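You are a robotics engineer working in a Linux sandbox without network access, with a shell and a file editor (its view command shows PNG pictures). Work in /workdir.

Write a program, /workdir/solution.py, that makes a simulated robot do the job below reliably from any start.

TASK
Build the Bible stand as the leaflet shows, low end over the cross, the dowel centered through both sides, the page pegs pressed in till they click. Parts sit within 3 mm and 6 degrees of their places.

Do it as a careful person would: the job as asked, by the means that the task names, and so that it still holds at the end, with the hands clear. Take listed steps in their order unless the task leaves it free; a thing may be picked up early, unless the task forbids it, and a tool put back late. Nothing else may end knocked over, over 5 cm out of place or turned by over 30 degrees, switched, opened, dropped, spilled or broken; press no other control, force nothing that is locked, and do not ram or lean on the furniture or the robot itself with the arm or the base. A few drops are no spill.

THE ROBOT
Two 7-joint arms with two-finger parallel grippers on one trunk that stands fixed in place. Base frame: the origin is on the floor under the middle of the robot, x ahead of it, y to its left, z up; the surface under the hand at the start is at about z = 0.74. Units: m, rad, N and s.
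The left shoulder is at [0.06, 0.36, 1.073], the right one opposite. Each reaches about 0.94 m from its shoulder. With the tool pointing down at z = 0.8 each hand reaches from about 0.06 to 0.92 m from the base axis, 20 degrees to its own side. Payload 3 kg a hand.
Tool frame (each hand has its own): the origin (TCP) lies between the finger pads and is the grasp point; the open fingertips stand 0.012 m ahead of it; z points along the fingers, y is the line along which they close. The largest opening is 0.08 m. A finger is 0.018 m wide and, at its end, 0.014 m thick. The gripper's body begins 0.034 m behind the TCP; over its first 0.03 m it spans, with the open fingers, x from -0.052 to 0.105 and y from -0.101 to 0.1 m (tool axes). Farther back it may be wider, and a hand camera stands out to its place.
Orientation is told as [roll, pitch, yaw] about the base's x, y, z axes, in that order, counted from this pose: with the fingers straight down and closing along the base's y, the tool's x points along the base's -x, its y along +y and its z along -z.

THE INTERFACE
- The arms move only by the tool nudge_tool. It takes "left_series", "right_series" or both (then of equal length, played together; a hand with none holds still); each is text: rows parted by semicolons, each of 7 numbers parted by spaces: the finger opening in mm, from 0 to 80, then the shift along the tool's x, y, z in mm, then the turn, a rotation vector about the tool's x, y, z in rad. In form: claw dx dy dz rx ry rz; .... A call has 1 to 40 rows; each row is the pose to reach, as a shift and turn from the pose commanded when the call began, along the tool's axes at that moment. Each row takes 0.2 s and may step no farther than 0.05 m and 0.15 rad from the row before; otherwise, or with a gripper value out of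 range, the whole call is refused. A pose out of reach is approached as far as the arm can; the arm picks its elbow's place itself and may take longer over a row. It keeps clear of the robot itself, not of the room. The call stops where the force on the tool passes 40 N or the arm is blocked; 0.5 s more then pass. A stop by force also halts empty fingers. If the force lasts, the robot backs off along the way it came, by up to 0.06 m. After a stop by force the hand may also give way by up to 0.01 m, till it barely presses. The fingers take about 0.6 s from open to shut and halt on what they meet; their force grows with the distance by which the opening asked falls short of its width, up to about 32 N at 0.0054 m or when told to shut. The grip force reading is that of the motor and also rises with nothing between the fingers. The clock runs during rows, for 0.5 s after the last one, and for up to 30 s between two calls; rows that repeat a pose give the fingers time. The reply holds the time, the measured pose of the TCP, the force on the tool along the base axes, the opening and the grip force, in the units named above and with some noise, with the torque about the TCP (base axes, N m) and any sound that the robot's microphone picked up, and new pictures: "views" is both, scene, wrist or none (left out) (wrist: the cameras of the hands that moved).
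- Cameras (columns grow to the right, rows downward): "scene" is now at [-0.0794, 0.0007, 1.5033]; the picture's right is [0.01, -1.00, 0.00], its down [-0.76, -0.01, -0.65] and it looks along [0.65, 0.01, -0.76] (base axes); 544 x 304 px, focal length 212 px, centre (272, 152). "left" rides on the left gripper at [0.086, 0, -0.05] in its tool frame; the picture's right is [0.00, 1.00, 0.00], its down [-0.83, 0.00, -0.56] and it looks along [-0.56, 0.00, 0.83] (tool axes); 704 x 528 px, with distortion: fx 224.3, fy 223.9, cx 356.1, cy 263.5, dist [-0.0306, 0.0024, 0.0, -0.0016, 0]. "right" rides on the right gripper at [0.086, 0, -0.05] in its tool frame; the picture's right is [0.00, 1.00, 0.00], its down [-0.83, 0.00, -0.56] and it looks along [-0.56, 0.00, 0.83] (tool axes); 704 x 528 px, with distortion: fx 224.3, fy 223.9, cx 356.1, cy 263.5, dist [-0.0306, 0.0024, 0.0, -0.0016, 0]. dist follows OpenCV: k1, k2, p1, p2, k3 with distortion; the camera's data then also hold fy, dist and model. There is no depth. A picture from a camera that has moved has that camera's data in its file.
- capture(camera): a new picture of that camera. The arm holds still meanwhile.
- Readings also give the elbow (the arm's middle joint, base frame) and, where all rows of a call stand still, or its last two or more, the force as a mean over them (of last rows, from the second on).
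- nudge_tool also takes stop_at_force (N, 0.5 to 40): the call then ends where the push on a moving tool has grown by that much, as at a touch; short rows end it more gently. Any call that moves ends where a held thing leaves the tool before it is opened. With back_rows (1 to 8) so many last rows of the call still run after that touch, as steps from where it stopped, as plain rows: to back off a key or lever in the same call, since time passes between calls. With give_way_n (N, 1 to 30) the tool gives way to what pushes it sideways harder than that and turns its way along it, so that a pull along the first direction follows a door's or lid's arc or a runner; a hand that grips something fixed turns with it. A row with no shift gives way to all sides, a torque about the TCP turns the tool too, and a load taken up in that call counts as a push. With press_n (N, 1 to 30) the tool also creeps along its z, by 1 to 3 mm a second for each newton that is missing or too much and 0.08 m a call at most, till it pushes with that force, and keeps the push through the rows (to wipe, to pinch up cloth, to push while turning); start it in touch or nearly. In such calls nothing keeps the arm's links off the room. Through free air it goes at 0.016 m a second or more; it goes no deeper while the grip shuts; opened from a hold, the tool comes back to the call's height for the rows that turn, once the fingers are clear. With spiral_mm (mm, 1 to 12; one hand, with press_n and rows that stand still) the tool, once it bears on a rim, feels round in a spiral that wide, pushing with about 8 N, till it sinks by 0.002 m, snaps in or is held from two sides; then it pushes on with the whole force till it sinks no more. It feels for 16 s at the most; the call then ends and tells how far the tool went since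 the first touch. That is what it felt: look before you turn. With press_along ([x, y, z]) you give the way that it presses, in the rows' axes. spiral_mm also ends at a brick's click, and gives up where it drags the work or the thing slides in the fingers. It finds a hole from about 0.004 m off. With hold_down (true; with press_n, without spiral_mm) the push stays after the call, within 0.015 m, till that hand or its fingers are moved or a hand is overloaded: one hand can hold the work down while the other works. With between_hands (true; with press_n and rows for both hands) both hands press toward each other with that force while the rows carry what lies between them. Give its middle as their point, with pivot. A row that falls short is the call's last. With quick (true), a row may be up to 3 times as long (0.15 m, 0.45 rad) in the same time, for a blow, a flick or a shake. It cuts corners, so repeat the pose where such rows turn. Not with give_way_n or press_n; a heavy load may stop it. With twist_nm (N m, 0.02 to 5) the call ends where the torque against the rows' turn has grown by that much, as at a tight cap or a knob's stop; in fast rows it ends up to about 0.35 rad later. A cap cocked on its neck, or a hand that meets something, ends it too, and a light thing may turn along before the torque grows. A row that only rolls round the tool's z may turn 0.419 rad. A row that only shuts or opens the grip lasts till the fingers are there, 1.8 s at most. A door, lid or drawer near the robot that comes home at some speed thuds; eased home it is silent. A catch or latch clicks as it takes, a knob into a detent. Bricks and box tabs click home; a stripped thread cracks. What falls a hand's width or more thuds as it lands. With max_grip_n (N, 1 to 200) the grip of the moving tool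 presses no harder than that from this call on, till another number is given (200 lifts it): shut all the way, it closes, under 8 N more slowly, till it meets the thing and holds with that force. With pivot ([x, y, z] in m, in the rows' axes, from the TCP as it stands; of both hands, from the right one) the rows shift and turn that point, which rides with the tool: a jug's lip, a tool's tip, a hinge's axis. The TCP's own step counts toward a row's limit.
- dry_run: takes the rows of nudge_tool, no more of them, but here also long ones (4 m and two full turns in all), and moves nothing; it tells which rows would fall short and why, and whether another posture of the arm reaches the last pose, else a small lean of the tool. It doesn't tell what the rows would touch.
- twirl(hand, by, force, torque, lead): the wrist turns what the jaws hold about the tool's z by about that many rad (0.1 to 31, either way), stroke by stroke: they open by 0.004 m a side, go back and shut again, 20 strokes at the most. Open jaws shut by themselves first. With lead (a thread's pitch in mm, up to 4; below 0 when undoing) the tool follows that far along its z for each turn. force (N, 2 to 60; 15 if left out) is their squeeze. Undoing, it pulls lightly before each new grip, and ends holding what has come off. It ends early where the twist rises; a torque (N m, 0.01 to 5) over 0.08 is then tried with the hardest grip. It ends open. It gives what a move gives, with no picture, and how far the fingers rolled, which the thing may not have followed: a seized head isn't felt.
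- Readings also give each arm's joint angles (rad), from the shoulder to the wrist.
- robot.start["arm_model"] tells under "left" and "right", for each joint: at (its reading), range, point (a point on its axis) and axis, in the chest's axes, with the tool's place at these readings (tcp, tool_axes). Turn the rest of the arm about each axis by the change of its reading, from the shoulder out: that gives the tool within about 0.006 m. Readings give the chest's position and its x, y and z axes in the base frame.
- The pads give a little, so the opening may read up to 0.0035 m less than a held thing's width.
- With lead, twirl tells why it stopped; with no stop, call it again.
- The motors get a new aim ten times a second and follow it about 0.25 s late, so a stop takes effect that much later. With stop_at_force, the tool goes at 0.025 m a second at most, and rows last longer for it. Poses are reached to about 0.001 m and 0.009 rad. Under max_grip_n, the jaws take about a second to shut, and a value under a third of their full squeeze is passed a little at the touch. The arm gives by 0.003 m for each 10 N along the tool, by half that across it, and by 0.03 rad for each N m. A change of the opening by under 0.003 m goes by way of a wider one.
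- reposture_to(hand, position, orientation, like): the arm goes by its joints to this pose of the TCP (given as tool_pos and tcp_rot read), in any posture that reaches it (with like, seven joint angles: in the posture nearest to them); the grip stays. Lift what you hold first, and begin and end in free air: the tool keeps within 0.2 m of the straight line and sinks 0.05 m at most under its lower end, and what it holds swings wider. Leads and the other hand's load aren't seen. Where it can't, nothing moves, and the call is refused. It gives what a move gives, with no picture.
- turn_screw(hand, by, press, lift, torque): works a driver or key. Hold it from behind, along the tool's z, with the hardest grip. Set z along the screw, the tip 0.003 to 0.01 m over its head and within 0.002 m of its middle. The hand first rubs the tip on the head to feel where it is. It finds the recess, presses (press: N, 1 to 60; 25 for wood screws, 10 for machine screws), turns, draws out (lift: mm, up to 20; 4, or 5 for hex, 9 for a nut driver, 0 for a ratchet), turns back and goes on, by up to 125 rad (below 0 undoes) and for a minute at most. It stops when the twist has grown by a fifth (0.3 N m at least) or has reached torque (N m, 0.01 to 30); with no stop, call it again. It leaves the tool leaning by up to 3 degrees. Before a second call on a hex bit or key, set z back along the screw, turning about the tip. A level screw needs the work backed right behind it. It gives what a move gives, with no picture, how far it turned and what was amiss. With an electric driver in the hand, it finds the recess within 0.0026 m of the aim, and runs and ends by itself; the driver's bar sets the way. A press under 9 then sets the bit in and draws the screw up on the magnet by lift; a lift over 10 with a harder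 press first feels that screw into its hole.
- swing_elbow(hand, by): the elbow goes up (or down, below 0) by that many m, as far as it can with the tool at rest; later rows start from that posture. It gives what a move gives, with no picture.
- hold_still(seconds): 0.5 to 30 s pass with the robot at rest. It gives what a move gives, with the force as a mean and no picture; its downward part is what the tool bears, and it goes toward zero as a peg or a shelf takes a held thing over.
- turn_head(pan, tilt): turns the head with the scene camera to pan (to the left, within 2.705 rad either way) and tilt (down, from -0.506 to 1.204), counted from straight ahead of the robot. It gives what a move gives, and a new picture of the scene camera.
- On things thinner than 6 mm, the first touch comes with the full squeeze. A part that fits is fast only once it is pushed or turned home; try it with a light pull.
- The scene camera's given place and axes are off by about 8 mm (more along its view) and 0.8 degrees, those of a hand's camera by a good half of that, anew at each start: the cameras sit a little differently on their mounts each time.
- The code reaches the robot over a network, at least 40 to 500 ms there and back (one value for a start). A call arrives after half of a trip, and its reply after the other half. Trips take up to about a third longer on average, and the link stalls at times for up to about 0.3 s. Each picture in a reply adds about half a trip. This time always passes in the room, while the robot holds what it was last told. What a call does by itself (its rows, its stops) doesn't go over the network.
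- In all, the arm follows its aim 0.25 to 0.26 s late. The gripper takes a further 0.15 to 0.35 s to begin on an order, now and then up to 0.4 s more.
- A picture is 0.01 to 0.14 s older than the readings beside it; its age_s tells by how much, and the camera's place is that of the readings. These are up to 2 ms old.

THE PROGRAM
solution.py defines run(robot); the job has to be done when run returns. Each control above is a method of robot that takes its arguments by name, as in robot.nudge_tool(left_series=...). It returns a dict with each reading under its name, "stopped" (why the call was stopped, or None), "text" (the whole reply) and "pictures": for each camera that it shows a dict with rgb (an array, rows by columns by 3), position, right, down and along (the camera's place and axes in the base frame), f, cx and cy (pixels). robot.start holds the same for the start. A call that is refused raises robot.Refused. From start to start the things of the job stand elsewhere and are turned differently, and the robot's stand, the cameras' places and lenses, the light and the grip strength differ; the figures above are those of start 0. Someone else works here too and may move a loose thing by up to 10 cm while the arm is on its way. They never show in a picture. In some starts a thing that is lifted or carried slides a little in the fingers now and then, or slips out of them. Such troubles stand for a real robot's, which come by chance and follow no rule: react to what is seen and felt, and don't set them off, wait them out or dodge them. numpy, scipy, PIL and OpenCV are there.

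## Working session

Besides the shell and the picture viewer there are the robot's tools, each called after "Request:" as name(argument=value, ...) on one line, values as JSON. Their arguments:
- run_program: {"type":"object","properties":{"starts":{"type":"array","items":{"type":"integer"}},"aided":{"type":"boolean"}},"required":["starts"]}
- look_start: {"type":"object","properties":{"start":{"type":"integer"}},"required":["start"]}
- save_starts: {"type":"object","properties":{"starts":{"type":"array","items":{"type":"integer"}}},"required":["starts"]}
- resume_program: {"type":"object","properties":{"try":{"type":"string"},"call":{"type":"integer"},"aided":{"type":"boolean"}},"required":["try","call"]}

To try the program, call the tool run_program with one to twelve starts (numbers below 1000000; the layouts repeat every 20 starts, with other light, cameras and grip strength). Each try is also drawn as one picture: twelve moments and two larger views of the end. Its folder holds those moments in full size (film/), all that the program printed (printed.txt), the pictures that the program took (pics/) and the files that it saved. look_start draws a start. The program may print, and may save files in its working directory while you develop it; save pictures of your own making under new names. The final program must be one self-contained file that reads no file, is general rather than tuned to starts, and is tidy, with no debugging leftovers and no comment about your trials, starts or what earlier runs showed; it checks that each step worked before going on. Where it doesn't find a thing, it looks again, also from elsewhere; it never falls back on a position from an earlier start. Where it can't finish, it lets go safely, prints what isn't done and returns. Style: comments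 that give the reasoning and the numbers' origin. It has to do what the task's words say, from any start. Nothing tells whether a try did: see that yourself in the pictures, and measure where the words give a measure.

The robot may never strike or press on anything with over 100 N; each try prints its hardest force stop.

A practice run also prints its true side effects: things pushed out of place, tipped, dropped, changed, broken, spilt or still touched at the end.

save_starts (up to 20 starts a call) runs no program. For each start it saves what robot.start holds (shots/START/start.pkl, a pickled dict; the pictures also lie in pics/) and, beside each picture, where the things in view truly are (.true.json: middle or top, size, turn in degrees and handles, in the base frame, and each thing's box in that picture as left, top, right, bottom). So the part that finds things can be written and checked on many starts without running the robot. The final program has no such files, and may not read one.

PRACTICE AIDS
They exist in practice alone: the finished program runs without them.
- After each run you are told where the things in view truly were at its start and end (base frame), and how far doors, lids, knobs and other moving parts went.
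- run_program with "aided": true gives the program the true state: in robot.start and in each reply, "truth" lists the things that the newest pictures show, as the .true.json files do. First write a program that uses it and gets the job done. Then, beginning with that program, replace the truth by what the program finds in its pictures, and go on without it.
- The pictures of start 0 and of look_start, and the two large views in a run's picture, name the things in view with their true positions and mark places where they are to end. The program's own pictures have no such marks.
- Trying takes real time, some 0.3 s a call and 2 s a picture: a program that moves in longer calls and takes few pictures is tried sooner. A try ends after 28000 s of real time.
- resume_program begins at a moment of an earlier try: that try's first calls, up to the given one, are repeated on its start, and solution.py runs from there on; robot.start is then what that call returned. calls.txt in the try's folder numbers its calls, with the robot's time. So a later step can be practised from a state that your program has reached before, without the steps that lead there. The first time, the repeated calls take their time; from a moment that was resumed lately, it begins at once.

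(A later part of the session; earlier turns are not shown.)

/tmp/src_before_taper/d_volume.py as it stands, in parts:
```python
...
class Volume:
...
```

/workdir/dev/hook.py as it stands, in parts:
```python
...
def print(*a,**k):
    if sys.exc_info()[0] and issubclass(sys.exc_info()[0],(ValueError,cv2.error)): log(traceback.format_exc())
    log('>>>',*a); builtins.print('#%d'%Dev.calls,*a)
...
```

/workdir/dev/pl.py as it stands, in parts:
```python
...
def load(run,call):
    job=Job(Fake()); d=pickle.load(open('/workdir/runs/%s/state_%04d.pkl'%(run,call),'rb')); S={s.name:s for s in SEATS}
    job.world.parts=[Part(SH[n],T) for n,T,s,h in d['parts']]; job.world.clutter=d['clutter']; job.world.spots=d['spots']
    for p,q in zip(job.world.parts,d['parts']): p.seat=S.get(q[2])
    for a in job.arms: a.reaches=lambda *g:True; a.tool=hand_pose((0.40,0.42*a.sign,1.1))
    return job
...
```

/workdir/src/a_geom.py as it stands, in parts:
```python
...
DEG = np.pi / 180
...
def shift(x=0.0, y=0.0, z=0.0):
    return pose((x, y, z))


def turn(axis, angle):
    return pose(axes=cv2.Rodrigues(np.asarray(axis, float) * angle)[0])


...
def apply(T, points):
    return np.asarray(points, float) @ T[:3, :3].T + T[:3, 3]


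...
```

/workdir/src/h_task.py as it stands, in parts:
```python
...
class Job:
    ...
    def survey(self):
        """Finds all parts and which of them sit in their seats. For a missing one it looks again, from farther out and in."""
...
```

```bash
cd /workdir && cat src/h_task*
```

```text
# --------------------------------------------------------------------------
# The job.
# --------------------------------------------------------------------------

# Where the left camera looks over the table from (x, y, z, yaw, elevation); mirrored for the right.
SURVEY = [(0.38, 0.26, 1.10, 0, 75), (0.48, 0.42, 1.02, -75, 55), (0.57, 0.24, 1.06, -90, 85),
          (0.31, 0.22, 1.00, -25, 52), (0.40, 0.04, 1.01, 0, 68), (0.54, -0.02, 1.03, 55, 62),
          (0.34, 0.12, 1.04, 35, 80)]
# Where the free left camera watches a part go in from, in mm from the plinth; mirrored for the right.
BESIDE, IN_FRONT = (-165, 250, 190), (-250, 60, 175)
# If a part does not enter twice, the cameras are taken to be off, and it is tried 1 mm to each side.
NUDGES = [shift(x * MM, y * MM) for x, y in ((0, 0), (0, 0), (0, 1), (0, -1), (1, 0), (-1, 0))]
CRAMPED = 60            # a flat board in the open costs about this much to take
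THROUGH = -25.0         # with the dowel's middle here, its tip is half way through the second side


def gates(shape):
    """The heights over its seat, in mm, at which a part first meets something, and where its lowest end is."""
    if shape is SIDE:
        return [TAB], -TAB
    if shape is PEG:
        return [PIN], -PIN
    # A bar's legs reach the side's upper tooth first, then the roofs of its notches do.
    tooth = NOTCH_DEPTH + 0.6 * (shape.thickness / 2 + 1)
    return [tooth + LAP, tooth], LAP - shape.height


class Job:
    def __init__(self, robot):
        self.robot, self.world = robot, World()
        self.arms = self.left, self.right = Arm(robot, "left"), Arm(robot, "right")
        self.left.other, self.right.other = self.right, self.left
        self.seat = SEATS[0]        # the one being worked on

    # ---- Looking

    def survey(self):
        """Finds all parts and which of them sit in their seats. For a missing one it looks again, from farther out and in."""
        world, views = self.world, {arm: [] for arm in self.arms}
        for outward in (0, 0.11, -0.07):
            for arm in self.arms:
                arm.opening = 80
                for x, y, z, yaw, elevation in SURVEY:
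                    arm.move(eye_pose(np.array([x, (y + outward) * arm.sign, z]), yaw * arm.sign * DEG, elevation * DEG), exact=False)
                    views[arm].append(arm.capture())
                arm.park()
                if not world.parts:
                    arm.remount(calibrate(views[arm]), views[arm])
            both = views[self.left] + views[self.right]
            if not outward:
                world.review(both)
            world.find_all(both)
            if not any(map(world.missing, KIT)):
                break
        if not world.plinth:
            raise Trouble("the plinth is not to be seen")
        # The parts' known sizes then take the cameras' errors from 1 mm down to 0.3 mm.
        for _ in range(2):
            for arm in self.arms:
                arm.remount(arm.mount @ world.camera_error(views[arm], world.parts, 1.0), views[arm])
            for part in world.parts:
                world.refit(part, both, 1)
        world.assign_seats()

    def lookout(self, watcher, spot):
        """The tool's pose for a look at the stand. Leaning back by over 22 degrees, the wrist would come straight and flip."""
        eye, target = apply(self.world.plinth.pose, np.array([spot, (0, 0, 55)]) * [MM, watcher.sign * MM, MM])
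        # Nearer to its shoulder, the elbow would reach its stop; lower, its own hand would hide the other.
        eye = np.maximum(eye, [min(0.36, 0.2 + 0.7 * abs(eye[1])), -1, watcher.other.tool[2, 3] + 0.05])
        return eye_pose(eye, heading(target - eye), LENS_ELEVATION - 22 * DEG)

    def watch(self, arm):
        """Finds the stand, and what this hand holds, in its own picture and in the other hand's."""
        watcher, views = arm.other, []
        watcher.opening = 80
        # The watcher stays where it leaves this hand 45 mm of room all the way down.
        for outward in range(50 * min(arm.hindered, 3), 200, 20):
            stay = self.lookout(watcher, BESIDE + outward * Y)
            if all(hand(stay, 80).gap(hand(shift(z=z) @ arm.tool, 20)) > 45 * MM for z in (0, -0.06)):
                break
        for goal in [self.lookout(watcher, IN_FRONT)] * (self.seat.shape is DOWEL) + [stay]:
            if apart(watcher.tool, goal)[0] > 45 * MM:
                watcher.move(goal, exact=False)
                watcher.raise_elbow()
            views.append(watcher.capture())
        views.append(arm.capture())
        self.world.see_stand(views)
        if arm.part:
            self.world.see_held(arm, views)
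        return views

    # ---- Taking and carrying

    def take(self, plan, parts):
        """Closes a hand on one of the parts, after a look at it from 9 and from 3 cm."""
        name = plan.seat.shape.name
        if not parts:
            raise Trouble(f"no {name} is to be seen")
        for arm in self.arms:
            arm.park()
        for _ in range(3):
            cost, option = plan.pick(parts)
            for part in parts if cost > CRAMPED else []:
                self.draw_out(plan, part, cost)
            if option is None:
                raise Trouble(f"there is no room to take a {name}")
            part, arm, grasp, place = option
            part.pose, arm.opening, parts = place, grasp.opening, [part]
            arm.other.park()
            arm.travel(way_in(part.pose @ grasp.tool)[0])
            views = [arm.capture()]
            self.world.see_resting(part, views)
            # If it lies elsewhere than was thought, the room for the hand is worked out anew.
            if np.linalg.norm(part.middle() - apply(place, part.shape.middle)) < 2 * MM:
                break
        else:
            raise Trouble(f"the {name} does not lie still")
        self.world.tried.append(part.pose @ grasp.tool)
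        if arm.slide((way_in(part.pose @ grasp.tool)[1] - arm.tool)[:3, 3], 5 * MM, 5):
            raise Trouble(f"the hand met something on its way to the {name}")
        self.world.see_resting(part, views + [arm.capture()])
        self.grab(arm, part, grasp)
        return arm

    def draw_out(self, plan, part, limit):
        """Draws a part into the open under the shut fingers, if that is clearly better than taking it where it lies."""
        cost, option = plan.drawing(part)
        if cost + 10 < limit:
            arm, tool, way = option
            arm.other.park()
            arm.opening = 0
            arm.travel(shift(z=0.05) @ tool)
            self.world.see_resting(part, [arm.capture()])
            arm.settle(shift(z=0.05) @ tool, tolerance=0.6 * MM)
            if arm.slide(-0.06 * Z, 2 * MM, 2):
                self.world.drawn += way * part.propped()
                rows = [arm.tool] * 6 + path([arm.tool, shift(*way) @ arm.tool], 4 * MM)      # the push takes a second to build up
                arm.play(rows, press_n=4, press_along=(-arm.tool[2, :3]).tolist())
            raise Trouble(f"a {part.shape.name} had to be drawn into the open")

    def grab(self, arm, part, grasp):
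        tool = part.pose @ grasp.tool
        arm.settle(tool @ shift(z=-BACK), way=tool[:3, 2], tolerance=0.6 * MM)
        if not arm.slide(tool[:3, 3] - arm.tool[:3, 3], 4 * MM, 3):
            arm.settle(tool, way=0 * Z, tolerance=0.55 * MM)
        if apart(arm.tool, tool)[0] > 2.5 * MM:
            raise Trouble(f"the fingers do not get to the {part.shape.name}")
        arm.fingers(0)
        # The pads give by up to 3.5 mm, and a part held aslant may come straight at once or only when lifted.
        if not 0.85 * grasp.width - 3 < arm.width < 0.4 * grasp.width + 0.6 * grasp.opening:
            arm.fingers(max(grasp.opening, arm.width + 6))
            raise Trouble(f"the fingers missed the {part.shape.name}")
        arm.hold(part, inv(grasp.held))

    def lift(self, arm):
        """Out of a holder or a seat. The heaviest part weighs 1 N, the plinth 4 N; one stop may be a push that ends."""
        if all(arm.slide(0.03 * Z, 6 * MM, 4) for _ in range(2)):
            name = arm.part.shape.name
            arm.release()
            raise Trouble(f"the {name} is caught")

    def carry(self, arm, goal):
        arm.move(*self.world.route(arm, goal))

    def hand_over(self, giver, plan):
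        """The other hand takes the part in the air, by a grasp that suits the seat."""
        taker, part, held = giver.other, giver.part, inv(giver.grip)
        option = plan.handover(giver, part, held, giver.width, ask=True)[1]
        if option is None:
            raise Trouble(f"the {part.shape.name} cannot be set in as it is held")
        grasp, symmetry = option
        place, = plan.meeting(giver, part, held, symmetry @ grasp.held, ask=True)[1]
        self.carry(giver, place @ held)
        giver.hold(part, giver.grip @ symmetry)
        taker.opening, views = grasp.opening, [giver.capture()]
        for back in (0.09, BACK):
            taker.move(part.pose @ grasp.held @ shift(z=-back))
            views.append(taker.capture())
            self.world.see_held(giver, views, spread(3, 1.5, 3, 12, 3, 2))
        self.grab(taker, part, grasp)
        giver.release()
        giver.back_off(0.07)
        giver.park()
        return taker

    def fetch(self, plan):
        """Gets a part for the seat into a hand, held so that it can go in."""
        arm = self.take(plan, self.world.candidates(plan.seat.shape))
        self.lift(arm)
        for last in (False, True):
            option = plan.landing(arm, arm.part, inv(arm.grip), arm.width, ask=True)[1]
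            if option:
                arm.hold(arm.part, arm.grip @ inv(option[0]))
                return arm
            if not last:
                arm = self.hand_over(arm, plan)
        raise Trouble(f"the {arm.name} hand does not get to the seat of the {plan.seat.name}")

    def put_down(self, arm):
        """Lays the held part on a free spot of the table. Its pose in the fingers may be in doubt, so it feels its way down."""
        self.lift(arm)
        try:
            self.carry(arm, shift(z=0.05) @ Plan(self.world, self.arms, self.seat).laying(arm))
        finally:
            if arm.part:
                arm.slide(Z * (TABLE - 3 * MM - arm.part.points()[:, 2].min()), 2 * MM, 2)
                arm.release()

    def clear_hands(self):
        """Wherever a step broke off: nothing stays in the hands, and they leave the table."""
        for arm in sorted(self.arms, key=lambda arm: -arm.opening):
            if arm.part and self.world.engaged(arm.part, self.seat):
                arm.release()
            elif arm.part:
                self.put_down(arm)
            if arm.opening < 80:
                arm.back_off()
            arm.park()

    # ---- Setting in

    def lower(self, arm, plan):
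        """Lowers the held part into its seat, lining it up anew 2 mm before each thing it could meet."""
        world, seat, part = self.world, plan.seat, arm.part
        heights, tip = gates(part.shape)

        def tool(height, nudge=np.eye(4)):
            return world.place_of(seat) @ nudge @ shift(z=height * MM) @ inv(arm.grip)

        self.carry(arm, tool(heights[0] + 10 + SLIDE / MM))
        self.watch(arm)
        for nudge in NUDGES:
            if plan.landing(arm, part, inv(arm.grip), arm.width)[1] is None:
                raise Trouble(f"the {part.shape.name} has slid too far in the fingers")
            start = min(world.offset(part, seat)[2] + 2.5, heights[0] + 2)
            stops = [start] + [height + 2 for height in heights if height + 6 < start] + [-4]
            for above, below in zip(stops, stops[1:]):
                arm.settle(tool(above, nudge), apply(arm.grip, tip * MM * Z))
                if arm.slide(Z * (below - world.offset(part, seat)[2]) * MM, 1.5 * MM, 3 if part.shape is PEG else 5):
                    break
            self.watch(arm)
            # A peg's pin goes in by 2.5 mm before its catch bears.
            if world.offset(part, seat)[2] < (9.2 if part.shape is PEG else 2):
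                return
        raise Trouble(f"the {seat.name} does not go in")

    def press(self, arm, seat):
        """Presses a peg ever harder till it clicks. The arm gives 0.3 mm for each N."""
        arm.clicked = False
        for force in (9, 15, 22, 30):
            arm.slide(-Z * (self.world.offset(arm.part, seat)[2] + 3 + 0.3 * force) * MM, 1 * MM, force)
            if arm.clicked:
                return
        raise Trouble(f"the {seat.name} does not click")

    def push(self, arm, seat, end):
        """Moves the held dowel along the holes' line till its middle is `end` mm from the stand's."""
        world, dowel, nudges = self.world, arm.part, iter(NUDGES)

        def tool(y, nudge=np.eye(4)):
            return world.place_of(seat) @ nudge @ shift(z=y * MM) @ inv(arm.grip)

        for _ in range(6 + len(NUDGES)):
            self.watch(arm)
            at, way = world.offset(dowel, seat)[2], world.place_of(seat)[:3, 2]
            if abs(at - end) < 2.5:
                return
            # The plinth slides at 2 N, so a missed hole may not be felt: the tip goes in by 7 mm, then comes a look.
            face = next((y for y in (-SLOT_Y - 94.5, SLOT_Y - 94.5) if at < y + 4 < end), None)
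            if face is not None:
                arm.settle(tool(face - 2.5, next(nudges, NUDGES[0])), apply(arm.grip, 80 * MM * Z), way, 0.5 * MM)
                at, goal = world.offset(dowel, seat)[2], face + 7.5
            else:
                goal = min(end, at + 60)
            # In a hole, a hand that did not give way would bind it.
            arm.slide(way * (goal - at) * MM, (4 if face is None else 1.5) * MM, 5, give_way_n=1)
        raise Trouble("the dowel does not go into its hole")

    def see_dowel(self, dowel):
        """Finds the dowel once it is let go; returns how many mm it lies to the left of its place."""
        world = self.world

        def place(y):
            return world.place_of(DOWEL_SEAT) @ shift(z=y * MM)

        at = world.offset(dowel, DOWEL_SEAT)[2]
        if at < THROUGH:
            # In one hole only, it sags by 7 degrees.
            views = self.watch(self.right)
            world.locate([dowel], views, place(-SLOT_Y), spread(0.5, 0.5, 3, 2, 2), starts=[np.eye(4), turn(Y, 7 * DEG)])
            dowel.pose = dowel.twin(place(0))
        else:
            # Only its ends tell how far it is in, so each hand takes a close look at one.
            views = []
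            for arm in self.arms:
                arm.other.park()
                arm.travel(hand_pose(apply(world.plinth.pose, np.array([10, 130 * arm.sign, 110]) * MM)), exact=False)
                views.append(arm.capture())
            world.see_stand(views)
            dowel.pose = place(at)
            world.locate([dowel], views, dowel.pose, spread(0.4, 0.4, 4, 0.1, 0.1))
        return world.offset(dowel, DOWEL_SEAT)[2]

    def thread(self, plan):
        """The dowel is held by its tail for the first hole, then taken anew between the sides, nearer to its tip."""
        world, seat, arm = self.world, plan.seat, self.right
        dowel = next((part for part in world.loose(DOWEL) if world.engaged(part, seat)), None)
        if dowel is None:
            dowel = self.fetch(plan).part
            self.carry(arm, world.place_of(seat) @ shift(z=(-SLOT_Y - 110) * MM) @ inv(arm.grip))
        elif world.offset(dowel, seat)[2] < HALF_WAY - 3:
            self.take(Plan(world, [arm], seat), [dowel])
        if arm.part:
            self.push(arm, seat, HALF_WAY)
        for _ in range(7):
            if arm.part:
                arm.release()
                arm.back_off(BACK)
            at = self.see_dowel(dowel)
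            if abs(at) < 1.2:
                return dowel
            # The hand's body and its camera, one on each side of the right side, leave it the stretch from y = -30 to -4.
            step = np.clip(-at, -26, 26)
            grasp = Grasp(0, hand_pose((-17 - step / 2 - at) * MM * Z, pitch=-90 * DEG) @ shift(z=-GROOVE), 10, 12)
            arm.opening, tool = grasp.opening, dowel.pose @ grasp.held
            if world.crowding(hand(tool, grasp.opening), 1, [dowel, *world.mounted(SIDE)]) > 5:
                raise Trouble("there is no room to move the dowel")
            if apart(arm.tool, tool)[0] > 0.07:
                arm.travel(way_in(tool)[0])
            self.grab(arm, dowel, grasp)
            if at < THROUGH:
                self.push(arm, seat, at + step)
                continue
            # A stop here comes from its binding, which the hand eases by giving way.
            for _ in range(4):
                if not arm.slide(world.place_of(seat)[:3, 2] * (at + step - world.offset(dowel, seat)[2]) * MM, 2 * MM, 5, give_way_n=1):
                    break
        raise Trouble("the dowel does not come to the middle")

    def set_in(self, plan):
        """Any part but the dowel goes in from above."""
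        world, seat, arm = self.world, plan.seat, self.fetch(plan)
        part = arm.part
        self.lower(arm, plan)
        if seat.shape is PEG:
            self.press(arm, seat)
        arm.release()
        arm.back_off()
        # Its seat leaves it little play but along its way in.
        part.pose = world.place_of(seat)
        views = self.watch(arm)
        part.pose = world.place_of(seat)
        world.locate([part], views, part.pose, spread(0.5, 0.5, 2, 0.5, 0.8, 0.4))
        return part

    def mount(self, seat):
        """A part counts as mounted once it is seen in its seat with the hands off."""
        self.seat, plan = seat, Plan(self.world, self.arms, seat)
        part = self.thread(plan) if seat.shape is DOWEL else self.set_in(plan)
        if not self.world.sits(part, seat):
            raise Trouble(f"the {seat.name} does not sit")
        part.pose, part.seat = self.world.place_of(seat), seat

    def build(self):
        """After any trouble, and at the end, the whole table is looked over anew; the work goes on from what is seen."""
        troubles = []
        for _ in range(24):
            try:
                self.clear_hands()
                if troubles.count(self.seat) > 7:
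                    break
                self.survey()
                if not self.world.empty_seats():
                    print("The stand is built.")
                    return
                for seat in self.world.empty_seats():
                    self.mount(seat)
            except (Trouble, self.robot.Refused, ValueError, cv2.error) as trouble:     # the last two: a useless picture
                print(f"At the {self.seat.name}: {trouble}.")
                troubles.append(self.seat)
        print("Not done: " + (", ".join(seat.name for seat in self.world.empty_seats()) or "the last check") + ".")


def run(robot):
    Job(robot).build()
```

```bash
cd /workdir && cat dev/t54.py; cat dev/pl.py; cat dev/hook.py; ls; ls runs 2>/dev/null | tail -20
```

```text
from pl import *
for run in sorted(glob.glob('/workdir/runs/024_*')):
    c=[int(l.split('call ')[1].split(',')[0]) for l in open(run+'/log.txt') if l.startswith('== dowel')][0]
    job=load(run.split('/')[-1],c); w=job.world; dowel=w.loose(DOWEL)[0]; out=[]
    for at in (-46,-20,-5):
        dowel.pose=w.place_of(DOWEL_SEAT)@shift(z=at*MM); step=np.clip(-at,-26,26)
        tool=dowel.pose@hand_pose((-17-step/2-at)*MM*Z,pitch=-90*DEG)@shift(z=-GROOVE); h=hand(tool,22)
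        near=w.clutter[np.linalg.norm(w.clutter-h.middle(),axis=1)<0.2]; d=distances(apply(inv(h.pose),near),h.shape.blocks)
        out.append('%.1f room %.0f at %s'%(w.crowding(h,1,[dowel,*w.mounted(SIDE)]),d.min()*1e3,(near[d.argmin()]*1e3).round()))
    print(run[-10:],'plinth',(w.plinth.pose[:2,3]*1e3).round(),out,'hand xmax %.0f'%(1e3*h.points()[h.points()[:,2]<1.0,0].max()))
from dv import *
import time
ST=pickle.load(open('/workdir/shots/0/start.pkl','rb'))
class Fake:
    start=ST
    class Refused(Exception): pass
def load(run,call):
    job=Job(Fake()); d=pickle.load(open('/workdir/runs/%s/state_%04d.pkl'%(run,call),'rb')); S={s.name:s for s in SEATS}
    job.world.parts=[Part(SH[n],T) for n,T,s,h in d['parts']]; job.world.clutter=d['clutter']; job.world.spots=d['spots']
    for p,q in zip(job.world.parts,d['parts']): p.seat=S.get(q[2])
    for a in job.arms: a.reaches=lambda *g:True; a.tool=hand_pose((0.40,0.42*a.sign,1.1))
    return job
def seat(n): return next(s for s in SEATS if s.name==n)
def showpick(job,cost,o,t=0):
    if o is None: print('   none %.1fs'%t); return
    part,arm,g,place=o; T=place@g.tool
    print('   %.1fs cost %.1f'%(t,cost),arm.name,part.shape.name,'tcp',T[:3,3]*1e3,'ypr',np.degrees(ypr(T)),'held',g.held[:3,3]*1e3,'g %.1f w %.0f open %.0f'%(g.cost,g.width,g.opening),'crowd %.1f'%job.world.crowding(hand(T,g.opening),4,[part]),'gap %.1f'%(1e3*part.gap(hand(T,g.opening))))

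# ======================= dev instrumentation =======================
import pickle, time, traceback, sys, glob, builtins
np.set_printoptions(suppress=True,linewidth=220,precision=2)
def ypr(tool):
    R = tool @ DOWN
    return np.array([heading(R[:, 0]), -np.arcsin(np.clip(R[2, 0], -1, 1)), np.arctan2(R[2, 1], R[2, 2])])
class Dev: cost={}; w0=time.time(); n=0; t=0; calls=0; save=True; last_truth=[]; truth={}; job=None; log=None; sups=[]; on_call=None; dry=0
def log(*a):
    if Dev.log is None: Dev.log=open('log.txt','w')
    builtins.print(*a,file=Dev.log,flush=True)
def print(*a,**k):
    if sys.exc_info()[0] and issubclass(sys.exc_info()[0],(ValueError,cv2.error)): log(traceback.format_exc())
    log('>>>',*a); builtins.print('#%d'%Dev.calls,*a)
def _note_truth(r):
    tr=r.get('truth')
    if isinstance(tr,dict): tr=tr.get('things',[]) if 'things' in tr else [t for v in tr.values() for t in (v['things'] if isinstance(v,dict) else v)]
    Dev.last_truth=tr or Dev.last_truth
class Spy:
    def __init__(s,r): s.r=r; s.start=r.start; s.Refused=r.Refused; _note_truth(r.start)
    def __getattr__(s,name):
        def f(**kw):
            if Dev.on_call: kw=Dev.on_call(name,kw) or kw
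            w0=time.time(); t0=Dev.t; r=getattr(s.r,name)(**kw); c=Dev.cost.setdefault(name,[0,0,0]); c[0]+=1; c[1]+=time.time()-w0; c[2]+=r.get('t',t0)-t0; Dev.t=r.get('t',Dev.t); _note_truth(r)
            Dev.calls+=name!='dry_run' or DRY_COUNTS
            extra=[l for l in (r.get('text') or '').split('\n') if l and not l.startswith(('t:','left_','right_','chest','head','left joints','right joints','every row'))]
            extra=[l.replace('the force on the tool changed by as much as was asked; the commanded pose now lies on the row\'s line, as far along as the tool got','touch') for l in extra]
            extra=[l for l in extra if not l.startswith('stops so far')]
            if name in('swing_elbow','reposture_to'): extra=[kw['hand']]+extra
            if any('out of reach' in l for l in extra) or name in('swing_elbow','reposture_to'): extra+=[h[0]+str(np.array(r[h+'_joint angles'])) for h in ('left','right')]
            if name!='capture' and extra: log('      #%d t=%.1f'%(Dev.calls,Dev.t),name[:3],' | '.join(l[:150] for l in extra))
            Dev.reply=r
            return r
        return f
DRY_COUNTS=True
def _fmt(T): return '%s %s'%(T[:3,3]*1e3,np.degrees(Rotation.from_matrix(T[:3,:3]).as_euler('xyz')))
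def wrapm(cls,name,after=None,before=None):
    old=getattr(cls,name)
    def new(self,*a,**k):
        b=before(self,*a,**k) if before else None
        r=old(self,*a,**k)
        if after: after(self,r,b,*a,**k)
        return r
    setattr(cls,name,new)
def _F(a): return np.array(Dev.reply.get(a.name+'_mean force') or Dev.reply.get(a.name+'_wrist_force') or [0,0,0])
def _settled(self,r,b,goal,tip=(0,0,0),*a,**k):
    log('    settle #%d calls=%d miss'%(Dev.calls,Dev.calls-b),(apply(self.tool,tip)-apply(goal,tip))*1e3,untwist(inv(goal)@self.tool)[3:]*1e3)
wrapm(Arm,'settle',_settled,lambda *a,**k:Dev.calls)
wrapm(Arm,'slide',lambda self,r,b,v,*a,**k:log('    slide #%d'%Dev.calls,self.name,'asked',np.array(v)*1e3,'went',(self.tool[:3,3]-b)*1e3,'stop',r,'F',_F(self),'w %.1f'%self.width),lambda self,*a,**k:self.tool[:3,3].copy())
wrapm(Arm,'fingers',lambda self,r,b,o,*a,**k:log('    fingers #%d'%Dev.calls,self.name,'%.0f'%o,'w %.1f'%self.width,'F',_F(self),'q',self.joints))
wrapm(Arm,'move',lambda self,r,b,*g,**k:self.part and len(g)>1 and log('    carried #%d'%Dev.calls,self.name,'at %.2f'%g[0][2,3]))
def _parts(job): return [(p.shape.name,p.pose,p.seat and p.seat.name,[a.name for a in job.arms if a.part is p]) for p in job.world.parts]
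def _captured(self,v,b):
    Dev.n+=1; v.n=Dev.n; v.hand=self.name; v.truth=Dev.last_truth
    if Dev.save:
        d=dict(png=cv2.imencode('.png',v.rgb)[1],nominal=v.nominal,eye=v.eye,blockers=v.blockers,focal=v.focal,centre=v.centre,dist=v.dist,hand=self.name,
               tools={a.name:a.tool for a in (self,self.other)},widths={a.name:a.width for a in (self,self.other)},call=Dev.calls,truth=Dev.last_truth,parts=_parts(Dev.job))
        pickle.dump(d,open('v_%03d.pkl'%Dev.n,'wb'))
wrapm(Arm,'capture',_captured)
wrapm(World,'fit',lambda self,fit,b,*a,**k:Dev.sups.append('%.2f'%fit.support))
_loc=World.locate
def _locate(self,group,views,frame,*a,**k):
    Dev.sups=[]; ids=[v.n for v in views]; head='  locate #%d %s+%d v%s'%(Dev.calls,group[0].shape.name,len(group)-1,ids if len(ids)<5 else 'many'); T0=group[0].pose
    try: _loc(self,group,views,frame,*a,**k)
    except Trouble: log(head,'FAILED',Dev.sups); raise
    seat=Dev.job.seat; x=untwist(inv(frame)@group[0].pose@inv(T0)@frame)
    log(head,'sup','/'.join(Dev.sups),'x',x[:3]*1e3,np.degrees(x[3:6]),*(('seat',_fmt(inv(self.place_of(seat))@group[0].pose)) if group[0].shape is seat.shape else ('at',_fmt(group[0].pose))))
World.locate=_locate
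def _picked(self,r,b,*a,**k):
    if not k.get('ask',True): return
    if r[1] is None: return log('  pick %.1fs none'%(time.process_time()-b))
    part,arm,g,place=r[1]; T=place@g.tool
    log('  pick %.1fs total %.0f'%(time.process_time()-b,r[0]),arm.name,part.shape.name,'tcp',T[:3,3]*1e3,'ypr',np.degrees(ypr(T)),'held at',g.held[:3,3]*1e3,'cost %.1f open %.0f'%(g.cost,g.opening),'crowd %.1f'%self.world.crowding(hand(T,g.opening),4,[part]))
wrapm(Plan,'pick',_picked,lambda *a,**k:time.process_time())
wrapm(Plan,'drawing',lambda self,r,b,*a:log('  drawing %.1fs cost %.0f'%(time.process_time()-b,r[0]),*((r[1][0].name,r[1][1][:3,3]*1e3,np.degrees(ypr(r[1][1])),'way',r[1][2]*1e3) if r[1] else ())),lambda *a:time.process_time())
wrapm(Plan,'laying',lambda self,r,b,*a:log('  laying %.1fs'%(time.process_time()-b),r[:3,3]*1e3,np.degrees(ypr(r))),lambda *a:time.process_time())
for _n in ('hand_over','put_down'): wrapm(Job,_n,None,lambda self,*a,_n=_n,**k:print(_n))
wrapm(World,'refit',lambda self,r,b,part,*a,**k:setattr(part,'sup',r))
wrapm(World,'review',lambda self,r,b,views:log('  review',[(p.shape.name,'%.2f'%p.sup,p in self.parts) for p in b if hasattr(p,'sup')]),lambda self,views:self.stand() if self.plinth else [])
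def _found(self,r,b,views):
    Dev.views=views; log('  find_all v%d-%d %.0fs missing'%(min(v.n for v in views),max(v.n for v in views),time.process_time()-b),{s.name:self.missing(s) for s in KIT if self.missing(s)})
wrapm(World,'find_all',_found,lambda *a:time.process_time())
TN={'stand plinth':PLINTH,'sloped stand side':SIDE,'notched rail':RAIL,'book ledge':LEDGE,'long dowel':DOWEL,'page peg':PEG}
def _surveyed(self,r,b):
    w=self.world; tr={(t['name'],tuple(t['centre'])):t for v in Dev.views for t in v.truth if t['name'] in TN and 'centre' in t}; worst=0
    for p in w.parts:
        c=[(np.linalg.norm(p.middle()-t['centre'])*1e3,t['tilt']) for t in tr.values() if TN[t['name']] is p.shape]; e=min(c) if c else (-1,-1); worst=max(worst,e[0])
        log('   ',p.shape.name,'sup %.2f'%getattr(p,'sup',0),_fmt(p.pose),'truth err %.1f tilt %s'%e,*((p.seat.name,_fmt(inv(w.place_of(p.seat))@p.twin(w.place_of(p.seat)))) if p.seat else ()))
    if worst>2.5: print('SURVEY ERROR %.1f'%worst)
    Dev.final=list(tr.values())
wrapm(Job,'survey',_surveyed)
def verdict():
    if not any(t['name']=='stand plinth' for t in getattr(Dev,'final',[])): return 'no truth'
    T=getattr(Dev,'final',[]); pl=[t for t in T if t['name']=='stand plinth']
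    if not pl: return 'no truth'
    F=shift(*pl[0]['centre'][:2],PLINTH_TOP)@Dev.job.world.plinth.pose@shift(*-Dev.job.world.plinth.pose[:3,:3].T@Dev.job.world.plinth.pose[:3,3]); out=[]
    for s in SEATS:
        c=[np.linalg.norm(apply(F@s.pose,s.shape.middle)-t['centre'])*1e3 for t in T if TN[t['name']] is s.shape]; out.append(min(c) if c else 99)
    return ('GOOD ' if max(out)<2.6 else 'BAD ')+' '.join('%.1f'%x for x in out)
def save_state(job,tag):
    pickle.dump(dict(parts=_parts(job),clutter=job.world.clutter,spots=job.world.spots,calls=Dev.calls,n=Dev.n,arms={a.name:dict(opening=a.opening,mount=a.mount,offsets=a.offsets,grip=a.grip) for a in job.arms}),open('state_%04d.pkl'%Dev.calls,'wb'))
    log('== %s  (call %d, t=%.0f) wall %.0f cpu %.0f'%(tag,Dev.calls,Dev.t,time.time()-Dev.w0,time.process_time()))
wrapm(Job,'mount',None,lambda self,seat:save_state(self,seat.name))
wrapm(Job,'survey',None,lambda self:save_state(self,'survey'))
def load_state(job,f):
    d=pickle.load(open(f,'rb')); SH={s.name:s for s in KIT}; ST={s.name:s for s in SEATS}
    job.world.parts=[Part(SH[n],T) for n,T,s,h in d['parts']]; job.world.clutter=d['clutter']; job.world.spots=d['spots']; Dev.calls=d['calls']; Dev.n=d['n']
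    for p,q in zip(job.world.parts,d['parts']): p.seat=ST.get(q[2])
    for a in job.arms: a.__dict__.update(d['arms'][a.name])
RESUME=[]; SKIP_SURVEY=False; STOP_AT=None
def _stop(self,seat):
    if seat.name==STOP_AT: raise SystemError('stop')
wrapm(Job,'mount',None,_stop)
def run(robot):
    job=Dev.job=Job(Spy(robot))
    try:
        if robot.start['t']>1:
            import re
            def when(r): return float(re.search(r'call %d, t=(\d+)'%r[2],open('/workdir/runs/%03d_start%d/log.txt'%r[:2]).read())[1])
            r=min(RESUME,key=lambda r:abs(when(r)-robot.start['t'])); log('resumed',r)
            load_state(job,'/workdir/runs/%03d_start%d/state_%04d.pkl'%r)
            if SKIP_SURVEY:
                def once(): del job.survey
                job.survey=once
        job.build()
    except Exception: traceback.print_exc(file=sys.stdout,limit=-3)
    print(verdict(),'t=%.0f wall %.0f cpu %.0f pics %d'%(Dev.t,time.time()-Dev.w0,time.process_time(),Dev.n))
__pycache__
dev
pics
runs
shots
solution.py
src
start0
021_start26
021_start27
021_start28
021_start30
021_start34
021_start39
022_start22
023_start26
024_start14
024_start22
024_start26
024_start30
024_start39
024_start41
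024_start43
024_start44
024_start47
024_start49
024_start51
024_start8
```

```bash
cd /workdir/dev && cat > t55.py <<'E'
from pl import *
import matplotlib
E
python -c "import matplotlib" 2>&1; cat dv.py; cat t43.py; python - <<'E'
import json
d=json.load(open('/workdir/shots/14/pics/000_scene.true.json')) if False else None
import glob
f=glob.glob('/workdir/shots/14/**/*scene*.true.json',recursive=True); print(f)
d=json.load(open(f[0]))
for t in (d['things'] if isinstance(d,dict) else d): print({k:v for k,v in t.items() if k!='box'})
E
```

```text
Traceback (most recent call last):
  File "<string>", line 1, in <module>
    import matplotlib
ModuleNotFoundError: No module named 'matplotlib'
import sys,glob,pickle,json
sys.path.insert(0,'/workdir/dev')
from vis0 import save,mont,rectify
for f in sorted(glob.glob('/workdir/src/[a-y]_*.py')): exec(compile(open(f).read(),f,'exec'))
np.set_printoptions(suppress=True,linewidth=200,precision=2)
M0={'left':twist(np.array([3.4,-4.3,-5.9,-0.6,-1.3,7.3])*1e-3),'right':twist(np.array([0.6,-1.1,-6.7,-9.2,0.6,0.0])*1e-3)}
def toolT(st,h): return pose(st[h+'_tool_pos'],Rotation.from_euler('xyz',st[h+'_tcp_rot']).as_matrix())@DOWN
def givenT(d):
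    u,_,vt=np.linalg.svd(np.array([d['right'],d['down'],d['along']]).T); return pose(d['position'],u@vt)
def oldsnaps(run,mode='given'):
    out=[]
    for f in sorted(glob.glob(run+'/snap_*.pkl')):
        r=pickle.load(open(f,'rb')); (h,d),=r['pictures'].items(); st=r['state']
        bl=np.concatenate([placed(np.delete(hand_blocks(st[k+'_gripper_width']*1000),[3,4] if k==h else [],0),toolT(st,k)) for k in ('left','right')])
        v=View(d,givenT(d),np.eye(4),bl); v.st=st; v.hand=h; v.off=v.nominal[:3,3]-(toolT(st,h)@LENS)[:3,3]; v.tag=f[-20:]
        out.append(v)
    for v in out:
        v.nominal=shift(*-np.mean([u.off for u in out if u.hand==v.hand],0))@v.nominal; v.eye=v.nominal@M0[v.hand]
    return out
def draw(fit,sc=3,pad=25,only=None):
    ims={}; k=0; box={}
    for s in fit.sights:
        n=len(s.uv); v=s.view
        if id(v) not in ims: ims[id(v)]=cv2.resize((255*(np.clip(v.image,0,255)/255)**.75).astype(np.uint8),None,fx=sc,fy=sc,interpolation=cv2.INTER_CUBIC); box[id(v)]=[]
        im=ims[id(v)]; box[id(v)]+=list(s.uv)
        for uv,w in zip(s.uv,fit.weight[k:k+n] if hasattr(fit,'weight') else np.zeros(n)):
            cv2.circle(im,tuple(np.rint(((uv+.5)*sc-.5)*16).astype(int)),20,(0,255,0) if w>.4 else (255,0,255),-1,cv2.LINE_AA,4)
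        k+=n
    out=[]
    for i,im in ims.items():
        if not box[i]: continue
        b=np.array(box[i]); lo=np.maximum(b.min(0)-pad,0).astype(int)*sc; hi=(b.max(0)+pad).astype(int)*sc
        out.append(im[lo[1]:hi[1],lo[0]:hi[0]][::-1,::-1])
    return out
def label_offsets(f,shape=None,bysign=False,minw=3):
    rows={}; k=0
    for s in f.sights:
        n=len(s.uv)
        if shape is None or s.shape is shape:
            M=inv(s.eye(f.x))@s.place(f.x); uv=s.view.pixels(apply(M,s.point))
            J=np.array([((s.view.pixels(apply(M,s.point+1e-4*e))-uv)*s.normal).sum(1)*10 for e in np.eye(3)]).T
            q=f.quality[k:k+n]*np.exp(-.5*(f.place[k:k+n]/1.5)**2); i=q.argmax(1); r=np.arange(n)
            for l,j,m,w,p in zip(s.label,J,f.place[k:k+n][r,i],q[r,i],s.point):
                rows.setdefault(str(l)+(('+' if p[1]>0 else '-') if bysign else ''),[]).append((j,m,w,p))
        k+=n
    for l,v in rows.items():
        J=np.array([a[0] for a in v]); m=np.array([a[1] for a in v]); w0=w=np.array([a[2] for a in v])
        if w.sum()<minw: continue
        for _ in range(5):
            H=(J.T*w)@J+np.eye(3)*1.0; d=np.linalg.solve(H,J.T@(w*m)); w=w0*np.exp(-.5*((m-J@d)/.7)**2)
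        print('  %-12s n=%4d w=%.2f at'%(l,len(v),w0.mean()),np.mean([a[3] for a in v],0)*1e3,'off',d,'sd',np.sqrt(np.diag(np.linalg.inv(H))))
def loadv(f,mount=None):
    d=pickle.load(open(f,'rb')); rgb=cv2.imdecode(d['png'],1)
    v=View(dict(rgb=rgb,f=d['focal'][0],fy=d['focal'][1],cx=d['centre'][0]+.5,cy=d['centre'][1]+.5,dist=d['dist']),d['nominal'],inv(d['nominal'])@d['eye'] if mount is None else mount[d['hand']],d['blockers'])
    v.d=d; v.hand=d['hand']; v.n=int(f[-7:-4]); return v
def rundir(r): return r if '/' in str(r) else glob.glob('/workdir/runs/%03d_*'%int(r))[0]
def views(run,ids=None,mount=None):
    run=rundir(run)
    return [loadv(f,mount) for f in (sorted(glob.glob(run+'/v_*.pkl')) if ids is None else [run+'/v_%03d.pkl'%i for i in ids])]
SH={s.name:s for s in (PLINTH,SIDE,RAIL,LEDGE,DOWEL,PEG)}
def vparts(v):
    out=[]
    for n,T,m,h in v.d['parts']:
        p=Part(SH[n],T); p.seat={s.name:s for s in SEATS}.get(m); p.held=h; out.append(p)
    return out
def bright(rgb,g=.7): return (255*(rgb/255.)**g).astype(np.uint8)
def overlay(v,parts=None,sc=2):
    im=cv2.resize(bright(v.rgb),None,fx=sc,fy=sc,interpolation=cv2.INTER_CUBIC); parts=vparts(v) if parts is None else parts
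    for p in parts:
        s=Sight(v,p.shape,lambda x:p.pose,np.concatenate([np.zeros((0,6,4))]+[q.blocks() for q in parts if q is not p])); s.measure(np.zeros(1),2)
        for uv in s.uv: cv2.circle(im,tuple(np.rint(((uv+.5)*sc-.5)*16).astype(int)),12,(0,255,255),-1,cv2.LINE_AA,4)
    return im[::-1,::-1]
def rect(v,T,xr,yr,s=12,grid=5,g=.5):
    xs=np.arange(xr[0]*s,xr[1]*s)/s; ys=np.arange(yr[1]*s,yr[0]*s,-1)/s
    P=apply(T,np.stack(np.broadcast_arrays(xs[None,:],ys[:,None],0),-1)*MM)
    im=bright(cv2.remap(v.rgb,v.project(P).astype(np.float32),None,cv2.INTER_CUBIC),g); ov=im.copy()
    for x in range(int(np.ceil(xr[0]/grid))*grid,int(xr[1]),grid):
        X_=int((x-xr[0])*s); cv2.line(ov,(X_,0),(X_,im.shape[0]),(0,255,255),1); [cv2.putText(k,str(x),(X_+2,12),0,0.4,(255,0,0),1) for k in (im,ov)]
    for y in range(int(np.ceil(yr[0]/grid))*grid,int(yr[1]),grid):
        Y_=int((yr[1]-y)*s); cv2.line(ov,(0,Y_),(im.shape[1],Y_),(0,255,255),1); [cv2.putText(k,str(y),(2,Y_-2),0,0.4,(255,0,0),1) for k in (im,ov)]
    return cv2.addWeighted(im,.75,ov,.25,0)
def crop(v,x0,y0,x1,y1,sc,ov=False):
    im=overlay(v,sc=sc) if ov else cv2.resize(bright(v.rgb,.6)[::-1,::-1],None,fx=sc,fy=sc,interpolation=cv2.INTER_CUBIC)
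    return im[int(y0*sc):int(y1*sc),int(x0*sc):int(x1*sc)]

def vworld(v):
    w=World(); w.parts=vparts(v); return w
def survey(run):
    """first 14 views with the refined mounts, and the parts as first found"""
    run=rundir(run); d=[d for d in (pickle.load(open(f,'rb')) for f in sorted(glob.glob(run+'/state_*.pkl'))) if d['parts']][0]
    V=views(run,range(1,15),{h:a['mount'] for h,a in d['arms'].items()})
    w=World(); w.parts=[Part(SH[n],T) for n,T,s,h in d['parts']]
    return V,w
RUNS=['/workdir/runs/011_start0']+['/workdir/runs/012_start%d'%i for i in range(1,13)]
def label_image(v,parts,step=2):
    uv=np.stack(np.meshgrid(np.arange(0,704,step),np.arange(0,528,step)),-1); rays=v.rays(uv)@v.eye[:3,:3].T; e=v.eye[:3,3]
    depth=np.full(len(rays),9.); lab=np.full(len(rays),-1)
    for i,p in enumerate(parts):
        B=p.blocks(); start=(B[...,:3]@e+B[...,3]+.0012)[...,None]; rate=B[...,:3]@rays.T; cut=-start/np.where(abs(rate)<1e-12,1e-12,rate)
        en=np.where(rate<0,cut,0).max(1); le=np.where(rate>=0,cut,9).min(1); d=np.where(en<le,en,9).min(0)
        lab[d<depth]=i; depth=np.minimum(d,depth)
    z=e[2]+depth*rays[:,2]
    return lab.reshape(uv.shape[:2]),z.reshape(uv.shape[:2])
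def rawsurvey(run):
    run=rundir(run); f='/tmp/cal_%s.pkl'%run.split('/')[-1]; V,w=survey(run)
    try: M=pickle.load(open(f,'rb'))
    except Exception:
        M={h:calibrate([v for v in V if v.hand==h]) for h in ('left','right')}; pickle.dump(M,open(f,'wb'))
    for v in V: v.ref=v.eye; v.eye=v.nominal@M[v.hand]
    return V,w
def perr(part,w):
    from scipy.spatial import cKDTree
    shape=part.shape; P=apply(part.pose,shape.points); c=[p for p in w.parts if p.shape is shape]
    if len(shape.rings):
        A=lambda T:apply(T,[[0,0,shape.points[:,2].min()],[0,0,shape.points[:,2].max()]])
        return 1e3*min(np.linalg.norm(A(part.pose)-a,axis=1).max() for p in c for a in ([A(p.pose),A(p.pose)[::-1]] if shape is DOWEL else [A(p.pose)]))
    return 1e3*min(np.linalg.norm(P-apply(p.pose@F,shape.points),axis=1).max() for p in c for F in ([np.eye(4),turn(Z,np.pi)] if shape in (RAIL,LEDGE) else [np.eye(4)]))
def ypr(tool):
    R = tool @ DOWN
    return np.array([heading(R[:, 0]), -np.arcsin(np.clip(R[2, 0], -1, 1)), np.arctan2(R[2, 1], R[2, 2])])
from pl import *
import re
for run in sys.argv[1:]:
    run='/workdir/runs/'+run; V,w0=survey(run); t=time.time(); w=World(); w.find_all(V); t=time.time()-t
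    errs=[perr(p,w0) for p in w.parts]
    job=Job(Fake()); job.world=w
    for a in job.arms: a.reaches=lambda *g:True
    out=[]
    if not any(map(w.missing,KIT)):
      for s in SEATS:
        plan=Plan(w,job.arms,s); t1=time.time(); c,o=plan.pick(w.candidates(s.shape))
        out.append('%s %.0f/%.0f(%.0fs)'%(o[1].name[0],c,plan.remembered(plan.landing,o[1],o[0],o[2]),time.time()-t1)); o[0].pose,o[0].seat=w.place_of(s),s
    print(run[-7:],'%.0fs'%t,'missing',{s.name:w.missing(s) for s in KIT if w.missing(s)},'maxerr %.1f'%max(errs),*out,flush=True)
['/workdir/shots/14/pics/000_scene.true.json']
{'name': 'stand plinth', 'centre': [0.527, 0.035, 0.751], 'size': [0.2, 0.16, 0.022], 'yaw': -88.0, 'tilt': 0, 'foot_top_z': [0.74, 0.762]}
{'name': 'sloped stand side', 'centre': [0.493, -0.167, 0.815], 'size': [0.009, 0.15, 0.14], 'yaw': -98.0, 'tilt': 0, 'foot_top_z': [0.745, 0.884]}
{'name': 'sloped stand side', 'centre': [0.488, -0.205, 0.815], 'size': [0.009, 0.15, 0.14], 'yaw': -98.0, 'tilt': 0, 'foot_top_z': [0.745, 0.884]}
{'name': 'notched rail', 'centre': [0.474, 0.204, 0.76], 'size': [0.2, 0.009, 0.03], 'yaw': 2.0, 'tilt': 0, 'foot_top_z': [0.745, 0.775]}
{'name': 'notched rail', 'centre': [0.472, 0.238, 0.76], 'size': [0.2, 0.009, 0.03], 'yaw': 2.0, 'tilt': 0, 'foot_top_z': [0.745, 0.775]}
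{'name': 'notched rail', 'centre': [0.471, 0.272, 0.76], 'size': [0.2, 0.009, 0.03], 'yaw': 2.0, 'tilt': 0, 'foot_top_z': [0.745, 0.775]}
{'name': 'book ledge', 'centre': [0.469, 0.306, 0.772], 'size': [0.2, 0.012, 0.054], 'yaw': 2.0, 'tilt': 0, 'foot_top_z': [0.745, 0.799]}
{'name': 'long dowel', 'centre': [0.386, 0.062, 0.757], 'size': [0.18, 0.01, 0.01], 'yaw': -102.0, 'tilt': 0, 'foot_top_z': [0.752, 0.762]}
{'name': 'page peg', 'centre': [0.518, -0.111, 0.757], 'size': [0.012, 0.012, 0.035], 'yaw': 176.0, 'tilt': 0, 'foot_top_z': [0.74, 0.775]}
{'name': 'blue highlighter barrel', 'centre': [0.581, -0.383, 0.783], 'size': [0.022, 0.022, 0.086], 'yaw': -87.0, 'tilt': 0, 'foot_top_z': [0.74, 0.826]}
{'name': 'purple highlighter barrel', 'centre': [0.523, -0.383, 0.783], 'size': [0.022, 0.022, 0.086], 'yaw': -84.0, 'tilt': 0, 'foot_top_z': [0.74, 0.826]}
{'name': 'side holder', 'centre': [0.49, -0.186, 0.748], 'size': [0.11, 0.07, 0.017], 'yaw': -8.0, 'tilt': 0, 'foot_top_z': [0.74, 0.757]}
{'name': 'orange highlighter barrel', 'centre': [0.465, -0.383, 0.783], 'size': [0.022, 0.022, 0.086], 'yaw': -78.0, 'tilt': 0, 'foot_top_z': [0.74, 0.826]}
{'name': 'bible stand leaflet', 'centre': [0.739, -0.007, 0.873], 'size': [0.42, 0.193, 0.265], 'yaw': -90.0, 'tilt': 0, 'foot_top_z': [0.74, 1.005]}
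{'name': 'green highlighter barrel', 'centre': [0.407, -0.383, 0.783], 'size': [0.022, 0.022, 0.086], 'yaw': -99.0, 'tilt': 0, 'foot_top_z': [0.74, 0.826]}
{'name': 'rail holder', 'centre': [0.471, 0.255, 0.746], 'size': [0.1, 0.134, 0.013], 'yaw': 2.0, 'tilt': 0, 'foot_top_z': [0.74, 0.753]}
```

```bash
cd /workdir/dev && cat > t55.py <<'E'
from pl import *
ims=[]
for run in sys.argv[1:]:
    run='/workdir/runs/'+run; V,w0=survey(run)
    vol=Volume(V,np.zeros((0,6,4)))
    tr={t['name']:t for v in V for t in v.d['truth'] if 'centre' in t}
    H=vol.heights; im=cv2.applyColorMap((H*255./88).astype(np.uint8),cv2.COLORMAP_JET)[...,::-1].copy(); im[H==0]=255
    im=cv2.resize(im,None,fx=2,fy=2,interpolation=cv2.INTER_NEAREST)
    for n,t in tr.items():
        c=np.array(t['centre']); s=np.array(t['size']); T=shift(*c)@turn(Z,t['yaw']*DEG)
        P=apply(T,[[a*s[0]/2,b*s[1]/2,0] for a,b in((-1,-1),(1,-1),(1,1),(-1,1))])
        cv2.polylines(im,[np.rint(((P-vol.CORNER)/vol.CELL*2+1)[:,[1,0]]).astype(np.int32)],True,(0,0,0),1)
    ims.append(im[::-1,::-1].copy()); cv2.putText(ims[-1],run[-10:],(5,390),0,.5,(0,0,0))
cv2.imwrite('a.png',np.concatenate([np.concatenate(ims[i:i+2],1) for i in range(0,len(ims),2)])[...,::-1])
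E
python t55.py 024_start14 024_start30 024_start44 024_start47 024_start8 024_start41
```

```text
Traceback (most recent call last):
  File "/workdir/dev/t55.py", line 10, in <module>
    c=np.array(t['centre']); s=np.array(t['size']); T=shift(*c)@turn(Z,t['yaw']*DEG)
                                        ~^^^^^^^^
KeyError: 'size'
```

View /workdir/dev/a.png

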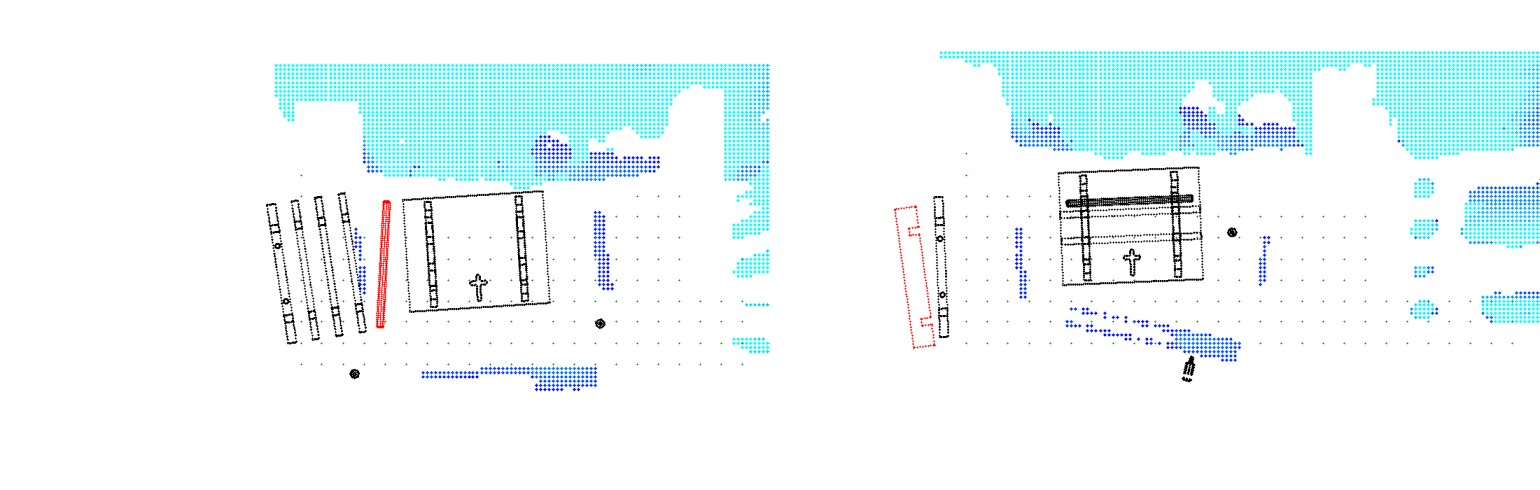

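```bash
cd /workdir/dev && sed -i "s/if 'centre' in t}/if 'centre' in t and 'size' in t}/" t55.py && python t55.py 024_start14 024_start30 024_start44 024_start47 024_start8 024_start41
```

```text
(no output)
```

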